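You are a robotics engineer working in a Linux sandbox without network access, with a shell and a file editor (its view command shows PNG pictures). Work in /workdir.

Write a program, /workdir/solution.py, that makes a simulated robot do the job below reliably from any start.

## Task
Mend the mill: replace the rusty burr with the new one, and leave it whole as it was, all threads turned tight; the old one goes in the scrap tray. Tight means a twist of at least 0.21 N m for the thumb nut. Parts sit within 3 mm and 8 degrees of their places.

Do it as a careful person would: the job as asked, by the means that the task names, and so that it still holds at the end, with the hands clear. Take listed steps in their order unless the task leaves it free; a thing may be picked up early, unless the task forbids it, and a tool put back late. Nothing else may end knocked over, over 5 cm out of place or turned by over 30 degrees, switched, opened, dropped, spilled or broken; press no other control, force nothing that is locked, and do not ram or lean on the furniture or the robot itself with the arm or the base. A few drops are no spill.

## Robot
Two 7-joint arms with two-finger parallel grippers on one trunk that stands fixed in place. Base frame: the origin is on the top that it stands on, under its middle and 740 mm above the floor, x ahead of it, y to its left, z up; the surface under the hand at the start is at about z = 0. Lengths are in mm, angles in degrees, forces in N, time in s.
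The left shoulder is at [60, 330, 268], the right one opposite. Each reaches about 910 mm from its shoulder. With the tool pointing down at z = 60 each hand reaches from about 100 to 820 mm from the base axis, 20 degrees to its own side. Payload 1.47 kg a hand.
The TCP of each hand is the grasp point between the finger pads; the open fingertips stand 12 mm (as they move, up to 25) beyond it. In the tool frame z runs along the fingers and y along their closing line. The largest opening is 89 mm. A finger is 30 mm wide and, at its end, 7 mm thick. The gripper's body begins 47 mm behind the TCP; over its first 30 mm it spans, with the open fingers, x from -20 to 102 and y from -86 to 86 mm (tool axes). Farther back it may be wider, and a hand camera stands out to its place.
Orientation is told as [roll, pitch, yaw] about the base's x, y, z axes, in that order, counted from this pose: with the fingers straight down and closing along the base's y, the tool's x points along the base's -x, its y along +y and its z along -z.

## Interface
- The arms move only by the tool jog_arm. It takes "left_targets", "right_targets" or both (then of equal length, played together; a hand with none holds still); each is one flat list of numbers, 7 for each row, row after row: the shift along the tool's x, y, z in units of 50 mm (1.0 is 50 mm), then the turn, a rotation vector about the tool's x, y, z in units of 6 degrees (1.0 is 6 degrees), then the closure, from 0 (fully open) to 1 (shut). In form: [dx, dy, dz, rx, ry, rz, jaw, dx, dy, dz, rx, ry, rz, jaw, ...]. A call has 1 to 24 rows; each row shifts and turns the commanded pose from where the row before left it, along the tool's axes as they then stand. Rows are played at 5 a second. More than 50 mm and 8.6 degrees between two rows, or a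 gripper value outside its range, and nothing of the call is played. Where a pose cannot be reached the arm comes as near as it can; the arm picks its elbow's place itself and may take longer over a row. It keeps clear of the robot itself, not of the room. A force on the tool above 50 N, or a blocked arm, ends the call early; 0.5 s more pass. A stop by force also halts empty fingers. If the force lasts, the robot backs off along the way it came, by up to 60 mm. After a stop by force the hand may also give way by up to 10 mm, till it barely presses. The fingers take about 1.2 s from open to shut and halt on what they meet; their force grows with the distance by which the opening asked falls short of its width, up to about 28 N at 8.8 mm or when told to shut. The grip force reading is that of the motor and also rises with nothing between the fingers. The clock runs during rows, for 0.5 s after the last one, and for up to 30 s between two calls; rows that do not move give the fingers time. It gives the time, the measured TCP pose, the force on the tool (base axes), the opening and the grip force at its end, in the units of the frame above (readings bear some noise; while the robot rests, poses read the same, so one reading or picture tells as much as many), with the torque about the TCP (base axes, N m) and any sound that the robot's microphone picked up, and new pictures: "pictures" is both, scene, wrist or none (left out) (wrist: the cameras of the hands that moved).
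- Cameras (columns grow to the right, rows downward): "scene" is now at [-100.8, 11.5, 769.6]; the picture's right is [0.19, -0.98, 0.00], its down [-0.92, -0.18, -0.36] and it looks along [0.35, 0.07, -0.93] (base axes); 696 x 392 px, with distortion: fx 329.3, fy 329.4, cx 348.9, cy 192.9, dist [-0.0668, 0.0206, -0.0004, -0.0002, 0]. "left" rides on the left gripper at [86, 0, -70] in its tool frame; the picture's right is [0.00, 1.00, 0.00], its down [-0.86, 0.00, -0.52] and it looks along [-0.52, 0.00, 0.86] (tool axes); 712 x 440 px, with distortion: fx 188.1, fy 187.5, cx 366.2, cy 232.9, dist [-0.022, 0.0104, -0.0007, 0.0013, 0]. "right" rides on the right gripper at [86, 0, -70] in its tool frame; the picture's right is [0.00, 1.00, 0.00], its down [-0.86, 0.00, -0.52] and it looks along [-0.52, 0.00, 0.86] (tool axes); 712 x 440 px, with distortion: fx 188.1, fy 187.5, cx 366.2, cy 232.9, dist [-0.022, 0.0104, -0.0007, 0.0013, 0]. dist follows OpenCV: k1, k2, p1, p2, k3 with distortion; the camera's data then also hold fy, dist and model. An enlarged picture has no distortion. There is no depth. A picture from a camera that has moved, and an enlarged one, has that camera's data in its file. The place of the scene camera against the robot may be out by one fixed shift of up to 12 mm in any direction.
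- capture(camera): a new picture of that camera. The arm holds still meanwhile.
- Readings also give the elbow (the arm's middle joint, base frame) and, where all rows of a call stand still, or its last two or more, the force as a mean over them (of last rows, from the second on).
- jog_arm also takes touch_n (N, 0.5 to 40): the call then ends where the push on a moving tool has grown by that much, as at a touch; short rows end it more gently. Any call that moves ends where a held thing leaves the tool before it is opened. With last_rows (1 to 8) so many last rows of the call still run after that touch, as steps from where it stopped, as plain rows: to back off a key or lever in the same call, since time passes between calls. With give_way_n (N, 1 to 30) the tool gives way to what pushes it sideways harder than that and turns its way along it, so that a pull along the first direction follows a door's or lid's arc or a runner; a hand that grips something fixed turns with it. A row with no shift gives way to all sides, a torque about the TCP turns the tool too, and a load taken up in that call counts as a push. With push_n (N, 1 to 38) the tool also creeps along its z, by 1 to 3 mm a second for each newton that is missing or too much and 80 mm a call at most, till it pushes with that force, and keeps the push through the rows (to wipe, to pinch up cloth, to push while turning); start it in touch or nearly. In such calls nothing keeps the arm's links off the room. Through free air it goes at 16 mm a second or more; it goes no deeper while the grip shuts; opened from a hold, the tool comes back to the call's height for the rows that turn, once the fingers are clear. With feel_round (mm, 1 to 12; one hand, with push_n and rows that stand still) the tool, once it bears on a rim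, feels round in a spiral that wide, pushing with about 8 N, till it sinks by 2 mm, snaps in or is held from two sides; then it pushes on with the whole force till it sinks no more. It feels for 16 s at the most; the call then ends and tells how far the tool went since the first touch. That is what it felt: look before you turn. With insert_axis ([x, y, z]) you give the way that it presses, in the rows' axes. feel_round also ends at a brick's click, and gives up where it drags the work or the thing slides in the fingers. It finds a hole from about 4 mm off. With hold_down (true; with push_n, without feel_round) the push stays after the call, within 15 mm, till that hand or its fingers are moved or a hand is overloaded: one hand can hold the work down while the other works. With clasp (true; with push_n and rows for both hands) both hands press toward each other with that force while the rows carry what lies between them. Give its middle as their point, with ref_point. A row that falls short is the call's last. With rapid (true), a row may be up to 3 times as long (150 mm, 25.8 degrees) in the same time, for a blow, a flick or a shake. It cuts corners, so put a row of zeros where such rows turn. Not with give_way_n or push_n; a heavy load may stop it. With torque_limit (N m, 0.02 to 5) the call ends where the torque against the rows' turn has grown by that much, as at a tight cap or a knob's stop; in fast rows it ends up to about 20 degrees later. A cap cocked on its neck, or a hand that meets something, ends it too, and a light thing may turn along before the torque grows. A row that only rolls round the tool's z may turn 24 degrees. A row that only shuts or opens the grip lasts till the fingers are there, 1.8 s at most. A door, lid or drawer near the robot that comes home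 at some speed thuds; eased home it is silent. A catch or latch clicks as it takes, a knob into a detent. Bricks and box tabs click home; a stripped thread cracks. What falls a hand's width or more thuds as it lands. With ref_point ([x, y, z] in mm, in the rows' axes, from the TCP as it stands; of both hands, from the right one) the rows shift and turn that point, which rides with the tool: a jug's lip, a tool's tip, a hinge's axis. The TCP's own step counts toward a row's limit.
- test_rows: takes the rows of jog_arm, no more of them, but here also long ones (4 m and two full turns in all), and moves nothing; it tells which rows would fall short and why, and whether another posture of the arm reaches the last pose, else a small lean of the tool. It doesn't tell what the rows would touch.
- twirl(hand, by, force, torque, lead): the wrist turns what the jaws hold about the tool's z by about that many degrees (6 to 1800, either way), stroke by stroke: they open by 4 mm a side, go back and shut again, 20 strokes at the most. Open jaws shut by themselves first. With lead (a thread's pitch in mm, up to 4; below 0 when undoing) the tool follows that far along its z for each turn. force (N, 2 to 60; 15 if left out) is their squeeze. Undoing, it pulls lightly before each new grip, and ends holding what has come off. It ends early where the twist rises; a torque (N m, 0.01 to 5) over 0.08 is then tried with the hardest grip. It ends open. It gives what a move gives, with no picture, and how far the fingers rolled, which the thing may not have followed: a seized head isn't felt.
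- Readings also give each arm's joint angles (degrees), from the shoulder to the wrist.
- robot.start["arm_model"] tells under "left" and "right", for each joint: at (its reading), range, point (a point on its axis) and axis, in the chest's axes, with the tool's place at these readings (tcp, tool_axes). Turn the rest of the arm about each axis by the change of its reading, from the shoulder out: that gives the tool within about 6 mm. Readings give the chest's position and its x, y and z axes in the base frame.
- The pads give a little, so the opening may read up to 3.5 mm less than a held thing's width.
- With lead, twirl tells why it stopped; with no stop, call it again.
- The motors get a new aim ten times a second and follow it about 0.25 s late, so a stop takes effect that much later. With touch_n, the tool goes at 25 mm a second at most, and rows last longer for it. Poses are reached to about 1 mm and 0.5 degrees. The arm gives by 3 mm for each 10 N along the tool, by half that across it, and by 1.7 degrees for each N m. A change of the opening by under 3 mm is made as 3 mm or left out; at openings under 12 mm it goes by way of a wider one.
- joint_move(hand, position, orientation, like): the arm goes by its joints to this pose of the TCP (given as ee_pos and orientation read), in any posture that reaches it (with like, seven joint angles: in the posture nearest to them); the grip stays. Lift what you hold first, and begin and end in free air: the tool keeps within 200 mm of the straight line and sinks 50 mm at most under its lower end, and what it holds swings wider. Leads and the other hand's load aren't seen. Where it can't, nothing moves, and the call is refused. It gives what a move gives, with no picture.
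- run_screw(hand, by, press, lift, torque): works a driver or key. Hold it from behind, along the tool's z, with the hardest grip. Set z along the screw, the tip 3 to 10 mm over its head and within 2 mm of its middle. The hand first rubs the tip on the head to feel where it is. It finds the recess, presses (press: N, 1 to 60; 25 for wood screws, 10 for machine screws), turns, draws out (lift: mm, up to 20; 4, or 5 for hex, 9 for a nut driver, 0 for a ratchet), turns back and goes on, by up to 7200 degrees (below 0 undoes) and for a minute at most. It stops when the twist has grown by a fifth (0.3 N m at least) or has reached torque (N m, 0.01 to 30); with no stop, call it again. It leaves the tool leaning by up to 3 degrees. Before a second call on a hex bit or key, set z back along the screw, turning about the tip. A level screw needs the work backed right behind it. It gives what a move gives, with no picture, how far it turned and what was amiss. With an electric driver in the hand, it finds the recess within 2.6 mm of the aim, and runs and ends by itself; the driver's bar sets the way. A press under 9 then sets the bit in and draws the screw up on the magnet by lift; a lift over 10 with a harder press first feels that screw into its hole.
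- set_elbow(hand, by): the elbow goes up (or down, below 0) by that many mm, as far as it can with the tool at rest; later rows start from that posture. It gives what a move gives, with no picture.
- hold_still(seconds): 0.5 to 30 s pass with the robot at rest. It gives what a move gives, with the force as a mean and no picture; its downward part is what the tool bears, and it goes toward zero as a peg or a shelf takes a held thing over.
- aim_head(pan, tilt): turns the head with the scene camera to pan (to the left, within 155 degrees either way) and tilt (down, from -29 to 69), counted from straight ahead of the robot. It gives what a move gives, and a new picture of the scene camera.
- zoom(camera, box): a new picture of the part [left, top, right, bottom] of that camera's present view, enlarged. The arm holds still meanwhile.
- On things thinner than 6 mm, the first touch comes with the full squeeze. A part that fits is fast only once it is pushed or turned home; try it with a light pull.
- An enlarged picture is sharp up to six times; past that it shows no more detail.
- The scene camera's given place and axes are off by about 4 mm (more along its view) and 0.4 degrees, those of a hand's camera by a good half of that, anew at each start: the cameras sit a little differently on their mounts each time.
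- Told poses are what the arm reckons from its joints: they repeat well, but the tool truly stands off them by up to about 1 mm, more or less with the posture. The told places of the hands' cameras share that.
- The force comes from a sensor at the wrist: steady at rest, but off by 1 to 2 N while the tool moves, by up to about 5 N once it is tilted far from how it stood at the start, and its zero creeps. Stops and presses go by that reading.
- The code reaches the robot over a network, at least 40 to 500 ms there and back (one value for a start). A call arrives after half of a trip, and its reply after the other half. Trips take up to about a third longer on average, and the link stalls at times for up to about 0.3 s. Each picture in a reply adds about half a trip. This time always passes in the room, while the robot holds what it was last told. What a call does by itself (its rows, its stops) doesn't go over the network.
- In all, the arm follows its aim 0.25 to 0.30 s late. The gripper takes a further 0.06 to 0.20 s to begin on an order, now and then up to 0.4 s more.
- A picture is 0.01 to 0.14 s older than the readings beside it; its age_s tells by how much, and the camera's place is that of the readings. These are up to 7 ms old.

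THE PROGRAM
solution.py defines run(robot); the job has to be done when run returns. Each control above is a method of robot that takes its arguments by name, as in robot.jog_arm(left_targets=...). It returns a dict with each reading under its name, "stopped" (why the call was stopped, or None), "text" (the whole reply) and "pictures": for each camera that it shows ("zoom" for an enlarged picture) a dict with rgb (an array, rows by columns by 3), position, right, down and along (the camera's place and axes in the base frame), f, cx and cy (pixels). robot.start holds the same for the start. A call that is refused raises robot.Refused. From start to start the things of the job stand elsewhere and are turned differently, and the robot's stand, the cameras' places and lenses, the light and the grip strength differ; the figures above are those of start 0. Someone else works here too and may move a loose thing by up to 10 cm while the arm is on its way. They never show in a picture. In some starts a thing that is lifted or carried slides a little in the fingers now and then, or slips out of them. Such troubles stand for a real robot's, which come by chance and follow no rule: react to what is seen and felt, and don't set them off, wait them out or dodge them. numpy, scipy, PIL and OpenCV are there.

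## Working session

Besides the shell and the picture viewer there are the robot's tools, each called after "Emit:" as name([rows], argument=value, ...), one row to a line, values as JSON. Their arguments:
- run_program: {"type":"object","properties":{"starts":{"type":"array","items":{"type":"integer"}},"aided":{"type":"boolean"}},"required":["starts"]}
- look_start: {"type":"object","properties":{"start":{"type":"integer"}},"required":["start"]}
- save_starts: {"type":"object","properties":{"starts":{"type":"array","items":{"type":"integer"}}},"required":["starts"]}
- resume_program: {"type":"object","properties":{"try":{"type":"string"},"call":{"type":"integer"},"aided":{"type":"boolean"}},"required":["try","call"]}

Start 0 reads:
time: 0.0
left_ee_pos: [319.5, 26.8, 406.5]
left_orientation: [0.0, 0.0, 0.0]
left_force: [0.0, 0.0, 0.0]
left_torque: [0.0, 0.0, 0.0]
left_gripper_width: 88.8
left_gripper_force: 0.0
left_joint angles: [39.8, -13.6, 8.0, 101.6, 1.9, 91.9, -132.4]
left_elbow: [41.0, 336.0, 564.8]
right_ee_pos: [357.3, -294.6, 396.3]
right_orientation: [0.0, 0.0, -0.1]
right_force: [0.0, 0.0, 0.0]
right_torque: [0.0, 0.0, 0.0]
right_gripper_width: 88.8
right_gripper_force: 0.1
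right_joint angles: [74.6, -48.9, -36.7, 116.6, -27.7, 104.2, -138.9]
right_elbow: [39.0, -524.0, 493.0]
chest position: [-0.1, -0.1, 267.9]
chest axes: [[1.0, -0.0004, 0.0], [0.0004, 1.0, 0.0], [0.0, 0.0, 1.0]]
head pan, tilt: [11.0, 69.0]
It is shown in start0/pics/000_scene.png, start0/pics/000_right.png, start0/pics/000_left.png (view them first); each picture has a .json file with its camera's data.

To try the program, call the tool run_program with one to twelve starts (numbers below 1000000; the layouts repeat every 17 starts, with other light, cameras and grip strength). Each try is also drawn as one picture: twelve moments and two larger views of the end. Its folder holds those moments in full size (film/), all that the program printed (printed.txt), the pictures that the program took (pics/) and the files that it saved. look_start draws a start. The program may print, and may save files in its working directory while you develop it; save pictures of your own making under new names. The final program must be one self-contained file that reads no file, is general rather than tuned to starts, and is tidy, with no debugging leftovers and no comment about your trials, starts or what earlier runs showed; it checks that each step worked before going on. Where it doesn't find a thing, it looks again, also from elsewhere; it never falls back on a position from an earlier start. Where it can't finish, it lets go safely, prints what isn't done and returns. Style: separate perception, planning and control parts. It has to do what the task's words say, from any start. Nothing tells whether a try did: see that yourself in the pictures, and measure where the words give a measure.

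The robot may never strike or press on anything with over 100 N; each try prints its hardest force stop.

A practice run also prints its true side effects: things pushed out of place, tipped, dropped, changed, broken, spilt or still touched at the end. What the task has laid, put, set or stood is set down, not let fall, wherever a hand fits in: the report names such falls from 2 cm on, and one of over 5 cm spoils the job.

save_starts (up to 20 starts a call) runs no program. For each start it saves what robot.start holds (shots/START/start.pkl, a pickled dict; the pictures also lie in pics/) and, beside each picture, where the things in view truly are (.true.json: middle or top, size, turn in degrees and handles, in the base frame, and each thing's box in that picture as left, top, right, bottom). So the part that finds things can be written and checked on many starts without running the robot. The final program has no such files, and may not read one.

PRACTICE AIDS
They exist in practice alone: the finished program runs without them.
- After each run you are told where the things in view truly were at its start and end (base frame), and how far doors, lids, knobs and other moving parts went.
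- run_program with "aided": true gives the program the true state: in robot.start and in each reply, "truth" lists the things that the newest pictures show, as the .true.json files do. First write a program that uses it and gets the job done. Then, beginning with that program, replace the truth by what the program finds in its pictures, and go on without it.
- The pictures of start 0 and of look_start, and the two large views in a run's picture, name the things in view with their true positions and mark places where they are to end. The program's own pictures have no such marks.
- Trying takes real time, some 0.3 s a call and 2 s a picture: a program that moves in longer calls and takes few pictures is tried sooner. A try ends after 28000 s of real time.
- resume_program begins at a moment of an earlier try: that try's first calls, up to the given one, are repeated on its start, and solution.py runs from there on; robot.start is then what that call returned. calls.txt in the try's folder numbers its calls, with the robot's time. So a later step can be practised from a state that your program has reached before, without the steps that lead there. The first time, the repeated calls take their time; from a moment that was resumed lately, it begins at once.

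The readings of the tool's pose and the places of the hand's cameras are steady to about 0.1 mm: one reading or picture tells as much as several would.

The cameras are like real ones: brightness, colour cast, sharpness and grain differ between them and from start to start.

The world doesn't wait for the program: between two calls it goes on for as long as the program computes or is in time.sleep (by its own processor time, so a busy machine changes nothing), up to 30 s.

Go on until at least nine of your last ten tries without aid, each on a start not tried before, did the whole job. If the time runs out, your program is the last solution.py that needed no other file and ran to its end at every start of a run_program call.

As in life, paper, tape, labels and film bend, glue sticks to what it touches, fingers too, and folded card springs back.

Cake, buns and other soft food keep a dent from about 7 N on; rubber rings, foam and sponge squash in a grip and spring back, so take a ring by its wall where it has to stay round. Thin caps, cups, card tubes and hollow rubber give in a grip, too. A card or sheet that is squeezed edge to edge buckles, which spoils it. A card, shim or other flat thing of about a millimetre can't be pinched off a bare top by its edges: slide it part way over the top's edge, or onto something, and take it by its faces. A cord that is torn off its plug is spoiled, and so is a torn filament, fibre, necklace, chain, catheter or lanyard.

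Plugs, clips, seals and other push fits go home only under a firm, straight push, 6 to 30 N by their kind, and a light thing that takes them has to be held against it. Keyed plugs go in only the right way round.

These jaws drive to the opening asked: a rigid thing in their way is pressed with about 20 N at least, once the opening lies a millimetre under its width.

```bash
cd /workdir; ls -laR . | head -50; cat start0/pics/*.json; nproc; free -g; python3 -V
```

```text
.:
total 16
drwxr-xr-x  4 agent agent 4096 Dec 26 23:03 .
drwxr-xr-x 22 root  root  4096 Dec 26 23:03 ..
drwxr-xr-x  2 agent agent 4096 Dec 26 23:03 pics
drwxr-xr-x  3 agent agent 4096 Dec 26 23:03 start0

./pics:
total 8
drwxr-xr-x 2 agent agent 4096 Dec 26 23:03 .
drwxr-xr-x 4 agent agent 4096 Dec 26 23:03 ..

./start0:
total 12
drwxr-xr-x 3 agent agent 4096 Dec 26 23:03 .
drwxr-xr-x 4 agent agent 4096 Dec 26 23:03 ..
drwxr-xr-x 2 agent agent 4096 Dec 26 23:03 pics

./start0/pics:
total 1168
drwxr-xr-x 2 agent agent   4096 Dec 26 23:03 .
drwxr-xr-x 3 agent agent   4096 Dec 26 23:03 ..
-rw-r--r-- 1 agent agent    267 Jan  1  1970 000_left.json
-rw-r--r-- 1 agent agent 337006 Jan  1  1970 000_left.png
-rw-r--r-- 1 agent agent    271 Jan  1  1970 000_right.json
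-rw-r--r-- 1 agent agent 423498 Jan  1  1970 000_right.png
-rw-r--r-- 1 agent agent    274 Jan  1  1970 000_scene.json
-rw-r--r-- 1 agent agent 407179 Jan  1  1970 000_scene.png
{"position": [233.0, 26.9, 477.1], "right": [-0.0002, 1.0, 0.0011], "down": [0.8554, -0.0004, 0.518], "along": [0.518, 0.001, -0.8554], "f": 188.1, "cx": 366.2, "cy": 232.9, "fy": 187.5, "dist": [-0.022, 0.0104, -0.0007, 0.0013, 0], "model": "radial", "age_s": 0.041}{"position": [272.0, -294.1, 467.0], "right": [0.0003, 1.0, 0.0006], "down": [0.8553, -0.0006, 0.5181], "along": [0.5181, 0.0004, -0.8553], "f": 188.1, "cx": 366.2, "cy": 232.9, "fy": 187.5, "dist": [-0.022, 0.0104, -0.0007, 0.0013, 0], "model": "radial", "age_s": 0.027}{"position": [-100.8, 11.5, 769.6], "right": [0.1901, -0.9818, 0.0], "down": [-0.9165, -0.1775, -0.3585], "along": [0.352, 0.0682, -0.9335], "f": 329.3, "cx": 348.9, "cy": 192.9, "fy": 329.4, "dist": [-0.0668, 0.0206, -0.0004, -0.0002, 0], "model": "radial", "age_s": 0.036}2
               total        used        free      shared  buff/cache   available
Mem:               3           0           3           0           0           3
Swap:              0           0           0
Python 3.13.15
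```

View /workdir/start0/pics/000_scene.png

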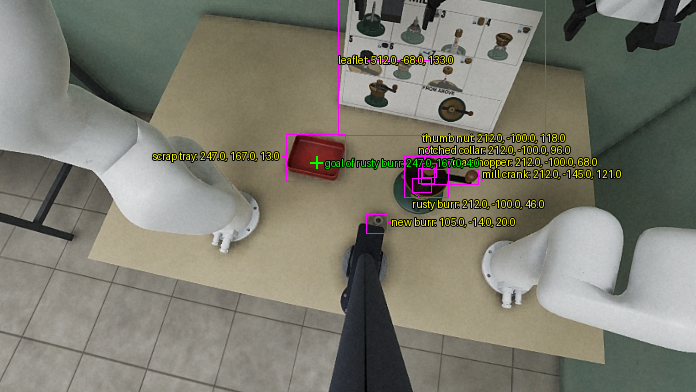

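View /workdir/start0/pics/000_right.png

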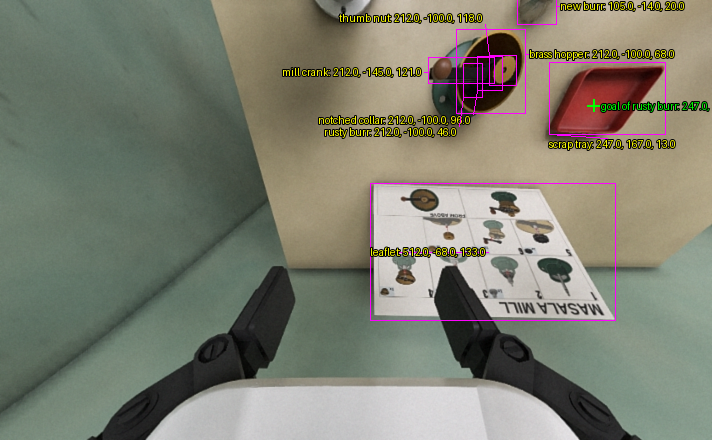

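View /workdir/start0/pics/000_left.png

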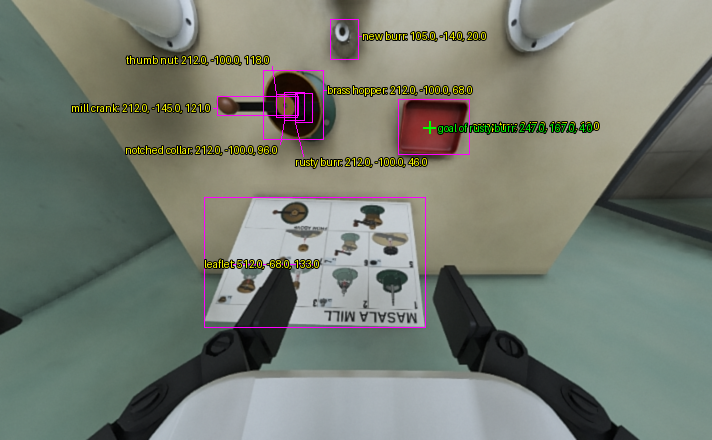

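Emit:
save_starts(starts=[0,1,2,3,4,5,6,7,8,9,10,11,12,13,14,15,16])

```text
shots/0: start.pkl, pics/000_scene.true.json, pics/000_right.true.json, pics/000_left.true.json
shots/1: start.pkl, pics/000_scene.true.json, pics/000_right.true.json, pics/000_left.true.json
shots/2: start.pkl, pics/000_scene.true.json, pics/000_right.true.json, pics/000_left.true.json
shots/3: start.pkl, pics/000_scene.true.json, pics/000_right.true.json, pics/000_left.true.json
shots/4: start.pkl, pics/000_scene.true.json, pics/000_right.true.json, pics/000_left.true.json
shots/5: start.pkl, pics/000_scene.true.json, pics/000_right.true.json, pics/000_left.true.json
shots/6: start.pkl, pics/000_scene.true.json, pics/000_right.true.json, pics/000_left.true.json
shots/7: start.pkl, pics/000_scene.true.json, pics/000_right.true.json, pics/000_left.true.json
shots/8: start.pkl, pics/000_scene.true.json, pics/000_right.true.json, pics/000_left.true.json
shots/9: start.pkl, pics/000_scene.true.json, pics/000_right.true.json, pics/000_left.true.json
shots/10: start.pkl, pics/000_scene.true.json, pics/000_right.true.json, pics/000_left.true.json
shots/11: start.pkl, pics/000_scene.true.json, pics/000_right.true.json, pics/000_left.true.json
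shots/12: start.pkl, pics/000_scene.true.json, pics/000_right.true.json, pics/000_left.true.json
shots/13: start.pkl, pics/000_scene.true.json, pics/000_right.true.json, pics/000_left.true.json
shots/14: start.pkl, pics/000_scene.true.json, pics/000_right.true.json, pics/000_left.true.json
shots/15: start.pkl, pics/000_scene.true.json, pics/000_right.true.json, pics/000_left.true.json
shots/16: start.pkl, pics/000_scene.true.json, pics/000_right.true.json, pics/000_left.true.json
```

```bash
cd /workdir; cat > solution.py <<'EOF'
import numpy as np
from PIL import Image
def run(robot):
    print({k:(v if k not in('pictures',) else list(v)) for k,v in robot.start.items()})
    print([m for m in dir(robot) if not m.startswith('_')])
    r=robot.aim_head(pan=-5,tilt=50)
    print(r['text'])
    print({k:(v if k!='rgb' else v.shape) for k,v in r['pictures']['scene'].items()})
    for box in ([230,60,470,260],[230,60,350,160],[350,60,470,160],[230,150,350,250],[350,150,470,250]):
        r=robot.zoom(camera='scene',box=box)
        print({k:(v if k!='rgb' else v.shape) for k,v in r['pictures']['zoom'].items()})
    r=robot.zoom(camera='left',box=[200,50,360,160])
    r=robot.zoom(camera='left',box=[300,0,400,70])
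    print(r['text'])
EOF
```

```text
(no output)
```

Emit:
run_program(starts=[0], aided=true)

```text
start 0: the program ran to its end; ended at 2 s after 8 calls; force stops 0; side effects: none; picture: runs/002_start0/film.png
truly, at the start (base frame, mm): new burr middle [105.0, -14.0, 20.0], turned -28.0 degrees; brass hopper middle [212.0, -100.0, 68.0], turned -90.0 degrees; notched collar middle [212.0, -100.0, 96.0], turned -90.0 degrees; mill crank middle [212.0, -145.0, 121.0], turned -90.0 degrees; thumb nut middle [212.0, -100.0, 118.0], turned -90.0 degrees; rusty burr middle [212.0, -100.0, 46.0], turned -90.0 degrees; scrap tray top [247.0, 167.0, 4.0], turned 88.0 degrees; leaflet middle [512.0, -68.0, 133.0], turned -92.0 degrees; scrap tray middle [247.0, 167.0, 13.0], turned 88.0 degrees
truly, at the end (base frame, mm): new burr middle [105.0, -14.0, 20.0], turned -28.0 degrees; brass hopper middle [212.0, -100.0, 68.0], turned -90.0 degrees; notched collar middle [212.0, -100.0, 96.0], turned -90.0 degrees; mill crank middle [212.0, -145.0, 121.0], turned -90.0 degrees; thumb nut middle [212.0, -100.0, 118.0], turned -90.0 degrees; rusty burr middle [212.0, -100.0, 46.0], turned -90.0 degrees; scrap tray top [247.0, 167.0, 4.0], turned 88.0 degrees; leaflet middle [512.0, -68.0, 133.0], turned -92.0 degrees; scrap tray middle [247.0, 167.0, 13.0], turned 88.0 degrees
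p': [357.3, -294.3, 128.4], 'tool_axes': [[-1.0, 0.0007, 0.0], [0.0007, 1.0, -0.0002], [0.0, -0.0002, -1.0]]}}}
['Refused', 'start']
time: 1.3
left_ee_pos: [319.5, 27.0, 406.5]
left_orientation: [0.0, 0.0, 0.0]
left_force: [-0.1, -0.1, 0.0]
left_torque: [0.02, -0.01, 0.0]
left_gripper_width: 88.8
left_gripper_force: 0.0
left_joint angles: [39.8, -13.6, 8.0, 101.6, 1.9, 91.9, -132.4]
left_elbow: [41.0, 336.0, 564.8]
right_ee_pos: [357.4, -294.4, 396.3]
right_orientation: [0.0, 0.0, 0.0]
right_force: [0.1, 0.1, 0.1]
right_torque: [-0.01, 0.02, 0.0]
right_gripper_width: 88.8
right_gripper_force: 0.1
right_joint angles: [74.6, -48.9, -36.7, 116.6, -27.7, 104.2, -138.9]
right_elbow: [39.0, -524.0, 493.0]
chest position: [-0.1, -0.1, 267.9]
chest axes: [[1.0, 0.0, 0.0], [0.0, 1.0, 0.0], [0.0, 0.0, 1.0]]
head pan, tilt: [-5.1, 50.1]
{'position': array([-74.9,  -7.6, 793.9]), 'right': array([-0.0884, -0.9961,  0.    ]), 'down': array([-0.7639,  0.0678, -0.6418]), 'along': array([ 0.6393, -0.0567, -0.7669]), 'f': 329.3, 'cx': 348.9, 'cy': 192.9, 'fy': 329.4, 'dist': array([-0.0668,  0.0206, -0.0004, -0.0002,  0.    ]), 'model': 'radial', 'age_s': 0.025, 'rgb': (392, 696, 3)}
{'position': array([-74.9,  -7.6, 793.9]), 'right': array([-0.0885, -0.9961,  0.    ]), 'down': array([-0.7638,  0.0679, -0.6419]), 'along': array([ 0.6393, -0.0568, -0.7668]), 'f': 630.9, 'cx': 345.7, 'cy': 259.2, 'age_s': 0.022, 'rgb': (390, 696, 3)}
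{'position': array([-74.9,  -7.6, 793.9]), 'right': array([-0.0885, -0.9961,  0.    ]), 'down': array([-0.7638,  0.0679, -0.6419]), 'along': array([ 0.6394, -0.0568, -0.7668]), 'f': 1252.7, 'cx': 575.9, 'cy': 514.5, 'age_s': 0.052, 'rgb': (390, 696, 3)}
{'position': array([-74.9,  -7.6, 793.9]), 'right': array([-0.0885, -0.9961,  0.    ]), 'down': array([-0.7638,  0.0679, -0.6419]), 'along': array([ 0.6394, -0.0568, -0.7668]), 'f': 1251.7, 'cx': 111.2, 'cy': 514.4, 'age_s': 0.038, 'rgb': (390, 696, 3)}
{'position': array([-74.9,  -7.6, 793.9]), 'right': array([-0.0885, -0.9961,  0.    ]), 'down': array([-0.7638,  0.0679, -0.6419]), 'along': array([ 0.6394, -0.0568, -0.7668]), 'f': 1270.1, 'cx': 577.4, 'cy': 166.8, 'age_s': 0.025, 'rgb': (390, 696, 3)}
{'position': array([-74.9,  -7.6, 793.9]), 'right': array([-0.0885, -0.9961,  0.    ]), 'down': array([-0.7638,  0.0679, -0.6419]), 'along': array([ 0.6394, -0.0568, -0.7668]), 'f': 1270.1, 'cx': 109.6, 'cy': 166.8, 'age_s': 0.021, 'rgb': (390, 696, 3)}
6.30 times; it has an f, cx and cy of its own
```

```bash
cd /workdir; ls -R runs | head -60; cat runs/002_start0/printed.txt | head -c 7000; cat runs/002_start0/calls.txt; cat shots/0/pics/000_left.true.json
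```

```text
runs:
002_start0

runs/002_start0:
calls.txt
film
film.png
pics
printed.txt
solution.py

runs/002_start0/film:
00_0s.png
01_0s.png
02_0s.png
03_1s.png
04_1s.png
05_1s.png
06_1s.png
07_1s.png
08_1s.png
09_2s.png
10_2s.png
11_2s.png

runs/002_start0/pics:
000_left.json
000_left.png
000_right.json
000_right.png
000_scene.json
000_scene.png
001_scene.json
001_scene.png
002_zoom.json
002_zoom.png
003_zoom.json
003_zoom.png
004_zoom.json
004_zoom.png
005_zoom.json
005_zoom.png
006_zoom.json
006_zoom.png
007_zoom.json
007_zoom.png
008_zoom.json
008_zoom.png
{'stopped': None, 'text': 'time: 0.0\nleft_ee_pos: [319.5, 26.8, 406.5]\nleft_orientation: [0.0, 0.0, 0.0]\nleft_force: [0.0, 0.0, 0.0]\nleft_torque: [0.0, 0.0, 0.0]\nleft_gripper_width: 88.8\nleft_gripper_force: 0.0\nleft_joint angles: [39.8, -13.6, 8.0, 101.6, 1.9, 91.9, -132.4]\nleft_elbow: [41.0, 336.0, 564.8]\nright_ee_pos: [357.3, -294.6, 396.3]\nright_orientation: [0.0, 0.0, -0.1]\nright_force: [0.0, 0.0, 0.0]\nright_torque: [0.0, 0.0, 0.0]\nright_gripper_width: 88.8\nright_gripper_force: 0.1\nright_joint angles: [74.6, -48.9, -36.7, 116.6, -27.7, 104.2, -138.9]\nright_elbow: [39.0, -524.0, 493.0]\nchest position: [-0.1, -0.1, 267.9]\nchest axes: [[1.0, -0.0004, 0.0], [0.0004, 1.0, 0.0], [0.0, 0.0, 1.0]]\nhead pan, tilt: [11.0, 69.0]', 'time': 0.0, 'left_ee_pos': [319.5, 26.8, 406.5], 'left_orientation': [0.0, 0.0, 0.0], 'left_force': [0.0, 0.0, 0.0], 'left_torque': [0.0, 0.0, 0.0], 'left_gripper_width': 88.8, 'left_gripper_force': 0.0, 'left_joint angles': [39.8, -13.6, 8.0, 101.6, 1.9, 91.9, -132.4], 'left_elbow': [41.0, 336.0, 564.8], 'right_ee_pos': [357.3, -294.6, 396.3], 'right_orientation': [0.0, 0.0, -0.1], 'right_force': [0.0, 0.0, 0.0], 'right_torque': [0.0, 0.0, 0.0], 'right_gripper_width': 88.8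, 'right_gripper_force': 0.1, 'right_joint angles': [74.6, -48.9, -36.7, 116.6, -27.7, 104.2, -138.9], 'right_elbow': [39.0, -524.0, 493.0], 'chest position': [-0.1, -0.1, 267.9], 'chest axes': [[1.0, -0.0004, 0.0], [0.0004, 1.0, 0.0], [0.0, 0.0, 1.0]], 'head pan, tilt': [11.0, 69.0], 'truth': [{'name': 'new burr', 'centre': [105.0, -14.0, 20.0], 'size': [51.0, 51.0, 40.0], 'yaw': -28.0, 'tilt': 0, 'foot_top_z': [0.0, 40.0]}, {'name': 'brass hopper', 'centre': [212.0, -100.0, 68.0], 'size': [100.0, 100.0, 47.0], 'yaw': -90.0, 'tilt': 0, 'foot_top_z': [44.0, 91.0]}, {'name': 'notched collar', 'centre': [212.0, -100.0, 96.0], 'size': [38.0, 38.0, 10.0], 'yaw': -90.0, 'tilt': 0, 'foot_top_z': [91.0, 101.0]}, {'name': 'mill crank', 'centre': [212.0, -145.0, 121.0], 'size': [112.0, 24.0, 41.0], 'yaw': -90.0, 'tilt': 0, 'foot_top_z': [101.0, 142.0]}, {'name': 'thumb nut', 'centre': [212.0, -100.0, 118.0], 'size': [29.0, 29.0, 16.0], 'yaw': -90.0, 'tilt': 0, 'foot_top_z': [110.0, 126.0]}, {'name': 'rusty burr', 'centre': [212.0, -100.0, 46.0], 'size': [51.0, 51.0, 40.0], 'yaw': -90.0, 'tilt': 0, 'foot_top_z': [26.0, 66.0]}, {'name': 'scrap tray', 'top': [247.0, 167.0, 4.0], 'size': [124.0, 94.0], 'yaw': 88.0}, {'name': 'leaflet', 'centre': [512.0, -68.0, 133.0], 'size': [420.0, 193.0, 265.0], 'yaw': -92.0, 'tilt': 0, 'foot_top_z': [0.0, 265.0]}, {'name': 'scrap tray', 'centre': [247.0, 167.0, 13.0], 'size': [130.0, 100.0, 26.0], 'yaw': 88.0, 'tilt': 0, 'foot_top_z': [0.0, 26.0]}], 'pictures': ['scene', 'right', 'left'], 'arm_model': {'left': {'at': [39.8, -13.6, 8.02, 101.63, 1.87, 91.87, -132.36], 'range': [[-175.0, 175.0], [-116.0, 118.0], [-175.0, 175.0], [-3.0, 181.0], [-175.0, 175.0], [-95.0, 178.0], [-175.0, 175.0]], 'point': [[60.0, 330.0, 0.0], [60.0, 330.0, 0.0], [7.1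, 374.1, 284.8], [41.2, 336.1, 297.0], [268.2, 83.2, 385.5], [268.2, 83.2, 385.5], [319.4, 27.1, 288.5]], 'axis': [[0.0, 0.0, -1.0], [0.6401, 0.7683, 0.0], [0.1806, -0.1505, -0.972], [0.738, 0.674, 0.0328], [-0.6732, 0.7388, -0.0322], [0.7391, 0.6735, 0.0002], [0.0002, -0.0004, 1.0]], 'slides': [False, False, False, False, False, False, False], 'tcp': [319.4, 27.2, 138.7], 'tool_axes': [[-1.0, 0.0002, 0.0002], [0.0002, 1.0, 0.0004], [-0.0002, 0.0004, -1.0]]}, 'right': {'at': [74.56, -48.85, -36.7, 116.58, -27.67, 104.22, -138.86], 'range': [[-175.0, 175.0], [-116.0, 118.0], [-175.0, 175.0], [-3.0, 181.0], [-175.0, 175.0], [-95.0, 178.0], [-175.0, 175.0]], 'point': [[60.0, -330.0, 0.0], [60.0, -330.0, 0.0], [1.3, -542.7, 192.8], [38.9, -524.3, 224.5], [300.0, -344.2, 375.2], [300.0, -344.2, 375.2], [357.3, -294.3, 278.2]], 'axis': [[0.0, 0.0, 1.0], [-0.9639, 0.2662, 0.0], [-0.2004, -0.7259, 0.658], [-0.6682, 0.5925, 0.45], [0.7305, 0.6373, 0.2456], [-0.6574, 0.7536, -0.0002], [0.0, -0.0002, -1.0]], 'slides': [False, False, False, False, False, False, False], 'tcp': [357.3, -294.3, 128.4], 'tool_axes': [[-1.0, 0.0007, 0.0], [0.0007, 1.0, -0.0002], [0.0, -0.0002, -1.0]]}}}
['Refused', 'start']
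time: 1.3
left_ee_pos: [319.5, 27.0, 406.5]
left_orientation: [0.0, 0.0, 0.0]
left_force: [-0.1, -0.1, 0.0]
left_torque: [0.02, -0.01, 0.0]
left_gripper_width: 88.8
left_gripper_force: 0.0
left_joint angles: [39.8, -13.6, 8.0, 101.6, 1.9, 91.9, -132.4]
left_elbow: [41.0, 336.0, 564.8]
right_ee_pos: [357.4, -294.4, 396.3]
right_orientation: [0.0, 0.0, 0.0]
right_force: [0.1, 0.1, 0.1]
right_torque: [-0.01, 0.02, 0.0]
right_gripper_width: 88.8
right_gripper_force: 0.1
right_joint angles: [74.6, -48.9, -36.7, 116.6, -27.7, 104.2, -138.9]
right_elbow: [39.0, -524.0, 493.0]
chest position: [-0.1, -0.1, 267.9]
chest axes: [[1.0, 0.0, 0.0], [0.0, 1.0, 0.0], [0.0, 0.0, 1.0]]
head pan, tilt: [-5.1, 50.1]
{'position': array([-74.9,  -7.6, 793.9]), 'right': array([-0.0884, -0.9961,  0.    ]), 'down': array([-0.7639,  0.0678, -0.6418]), 'along': array([ 0.6393, -0.0567, -0.7669]), 'f': 329.3, 'cx': 348.9, 'cy': 192.9, 'fy': 329.4, 'dist': array([-0.0668,  0.0206, -0.0004, -0.0002,  0.    ]), 'model': 'radial', 'age_s': 0.025, 'rgb': (392, 696, 3)}
{'position': array([-74.9,  -7.6, 793.9]), 'right': array([-0.0885, -0.9961,  0.    ]), 'down': array([-0.7638,  0.0679, -0.6419]), 'along': array([ 0.6393, -0.0568, -0.7668]), 'f': 630.9, 'cx': 345.7, 'cy': 259.2, 'age_s': 0.022, 'rgb': (390, 696, 3)}
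{'position': array([-74.9,  -7.6, 793.9]), 'right': array([-0.0885, -0.9961,  0.    ]), 'down': array([-0.7638,  0.0679, -0.6419]), 'along': array([ 0.6394, -0.0568, -0.7668]), 'f': 1252.7, 'cx': 575.9, 'cy': 514.5, 'age_s': 0.052, 'rgb': (390, 696, 3)}
{'position': array([-74.9,  -7.6, 793.9]), 'right': array([-0.0885, -0.9961,  0.    ]), 'down': array([-0.7638,  0.0679, -0.6419]), 'along': array([ 0.6394, -0.0568, -0.7668]), 'f': 1251.7, 'cx': 111.2, 'cy': 514.4, 'age_s': 0.038, 'rgb': (390, 696, 3)}
{'position': array([-74.9,  -7.6, 793.9]), 'right': array([-0.0885, -0.9961,  0.    ]), 'down': array([-0.7638,  0.0679, -0.6419]), 'along': array([ 0.6394, -0.0568, -0.7668]), 'f': 1270.1, 'cx': 577.4, 'cy': 166.8, 'age_s': 0.025, 'rgb': (390, 696, 3)}
{'position': array([-74.9,  -7.6, 793.9]), 'right': array([-0.0885, -0.9961,  0.    ]), 'down': array([-0.7638,  0.0679, -0.6419]), 'along': array([ 0.6394, -0.0568, -0.7668]), 'f': 1270.1, 'cx': 109.6, 'cy': 166.8, 'age_s': 0.021, 'rgb': (390, 696, 3)}
6.30 times; it has an f, cx and cy of its own
1 1.3 s aim_head
2 1.4 s zoom
3 1.6 s zoom
4 1.7 s zoom
5 1.8 s zoom
6 1.9 s zoom
7 2.0 s zoom
8 2.2 s zoom
{"time_s": 0.0, "things": [{"name": "new burr", "centre": [105.0, -14.0, 20.0], "size": [51.0, 51.0, 40.0], "yaw": -28.0, "tilt": 0, "foot_top_z": [0.0, 40.0], "box": [330, 19, 358, 59]}, {"name": "brass hopper", "centre": [212.0, -100.0, 68.0], "size": [100.0, 100.0, 47.0], "yaw": -90.0, "tilt": 0, "foot_top_z": [44.0, 91.0], "box": [263, 70, 323, 139]}, {"name": "notched collar", "centre": [212.0, -100.0, 96.0], "size": [38.0, 38.0, 10.0], "yaw": -90.0, "tilt": 0, "foot_top_z": [91.0, 101.0], "box": [284, 92, 304, 120]}, {"name": "mill crank", "centre": [212.0, -145.0, 121.0], "size": [112.0, 24.0, 41.0], "yaw": -90.0, "tilt":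 0, "foot_top_z": [101.0, 142.0], "box": [217, 96, 298, 115]}, {"name": "thumb nut", "centre": [212.0, -100.0, 118.0], "size": [29.0, 29.0, 16.0], "yaw": -90.0, "tilt": 0, "foot_top_z": [110.0, 126.0], "box": [276, 94, 297, 117]}, {"name": "rusty burr", "centre": [212.0, -100.0, 46.0], "size": [51.0, 51.0, 40.0], "yaw": -90.0, "tilt": 0, "foot_top_z": [26.0, 66.0], "box": [295, 93, 312, 122]}, {"name": "scrap tray", "top": [247.0, 167.0, 4.0], "size": [124.0, 94.0], "yaw": 88.0}, {"name": "leaflet", "centre": [512.0, -68.0, 133.0], "size": [420.0, 193.0, 265.0], "yaw": -92.0, "tilt": 0, "foot_top_z": [0.0, 265.0], "box": [204, 197, 425, 327]}, {"name": "scrap tray", "centre": [247.0, 167.0, 13.0], "size": [130.0, 100.0, 26.0], "yaw": 88.0, "tilt": 0, "foot_top_z": [0.0, 26.0], "box": [398, 99, 469, 154]}]}
```

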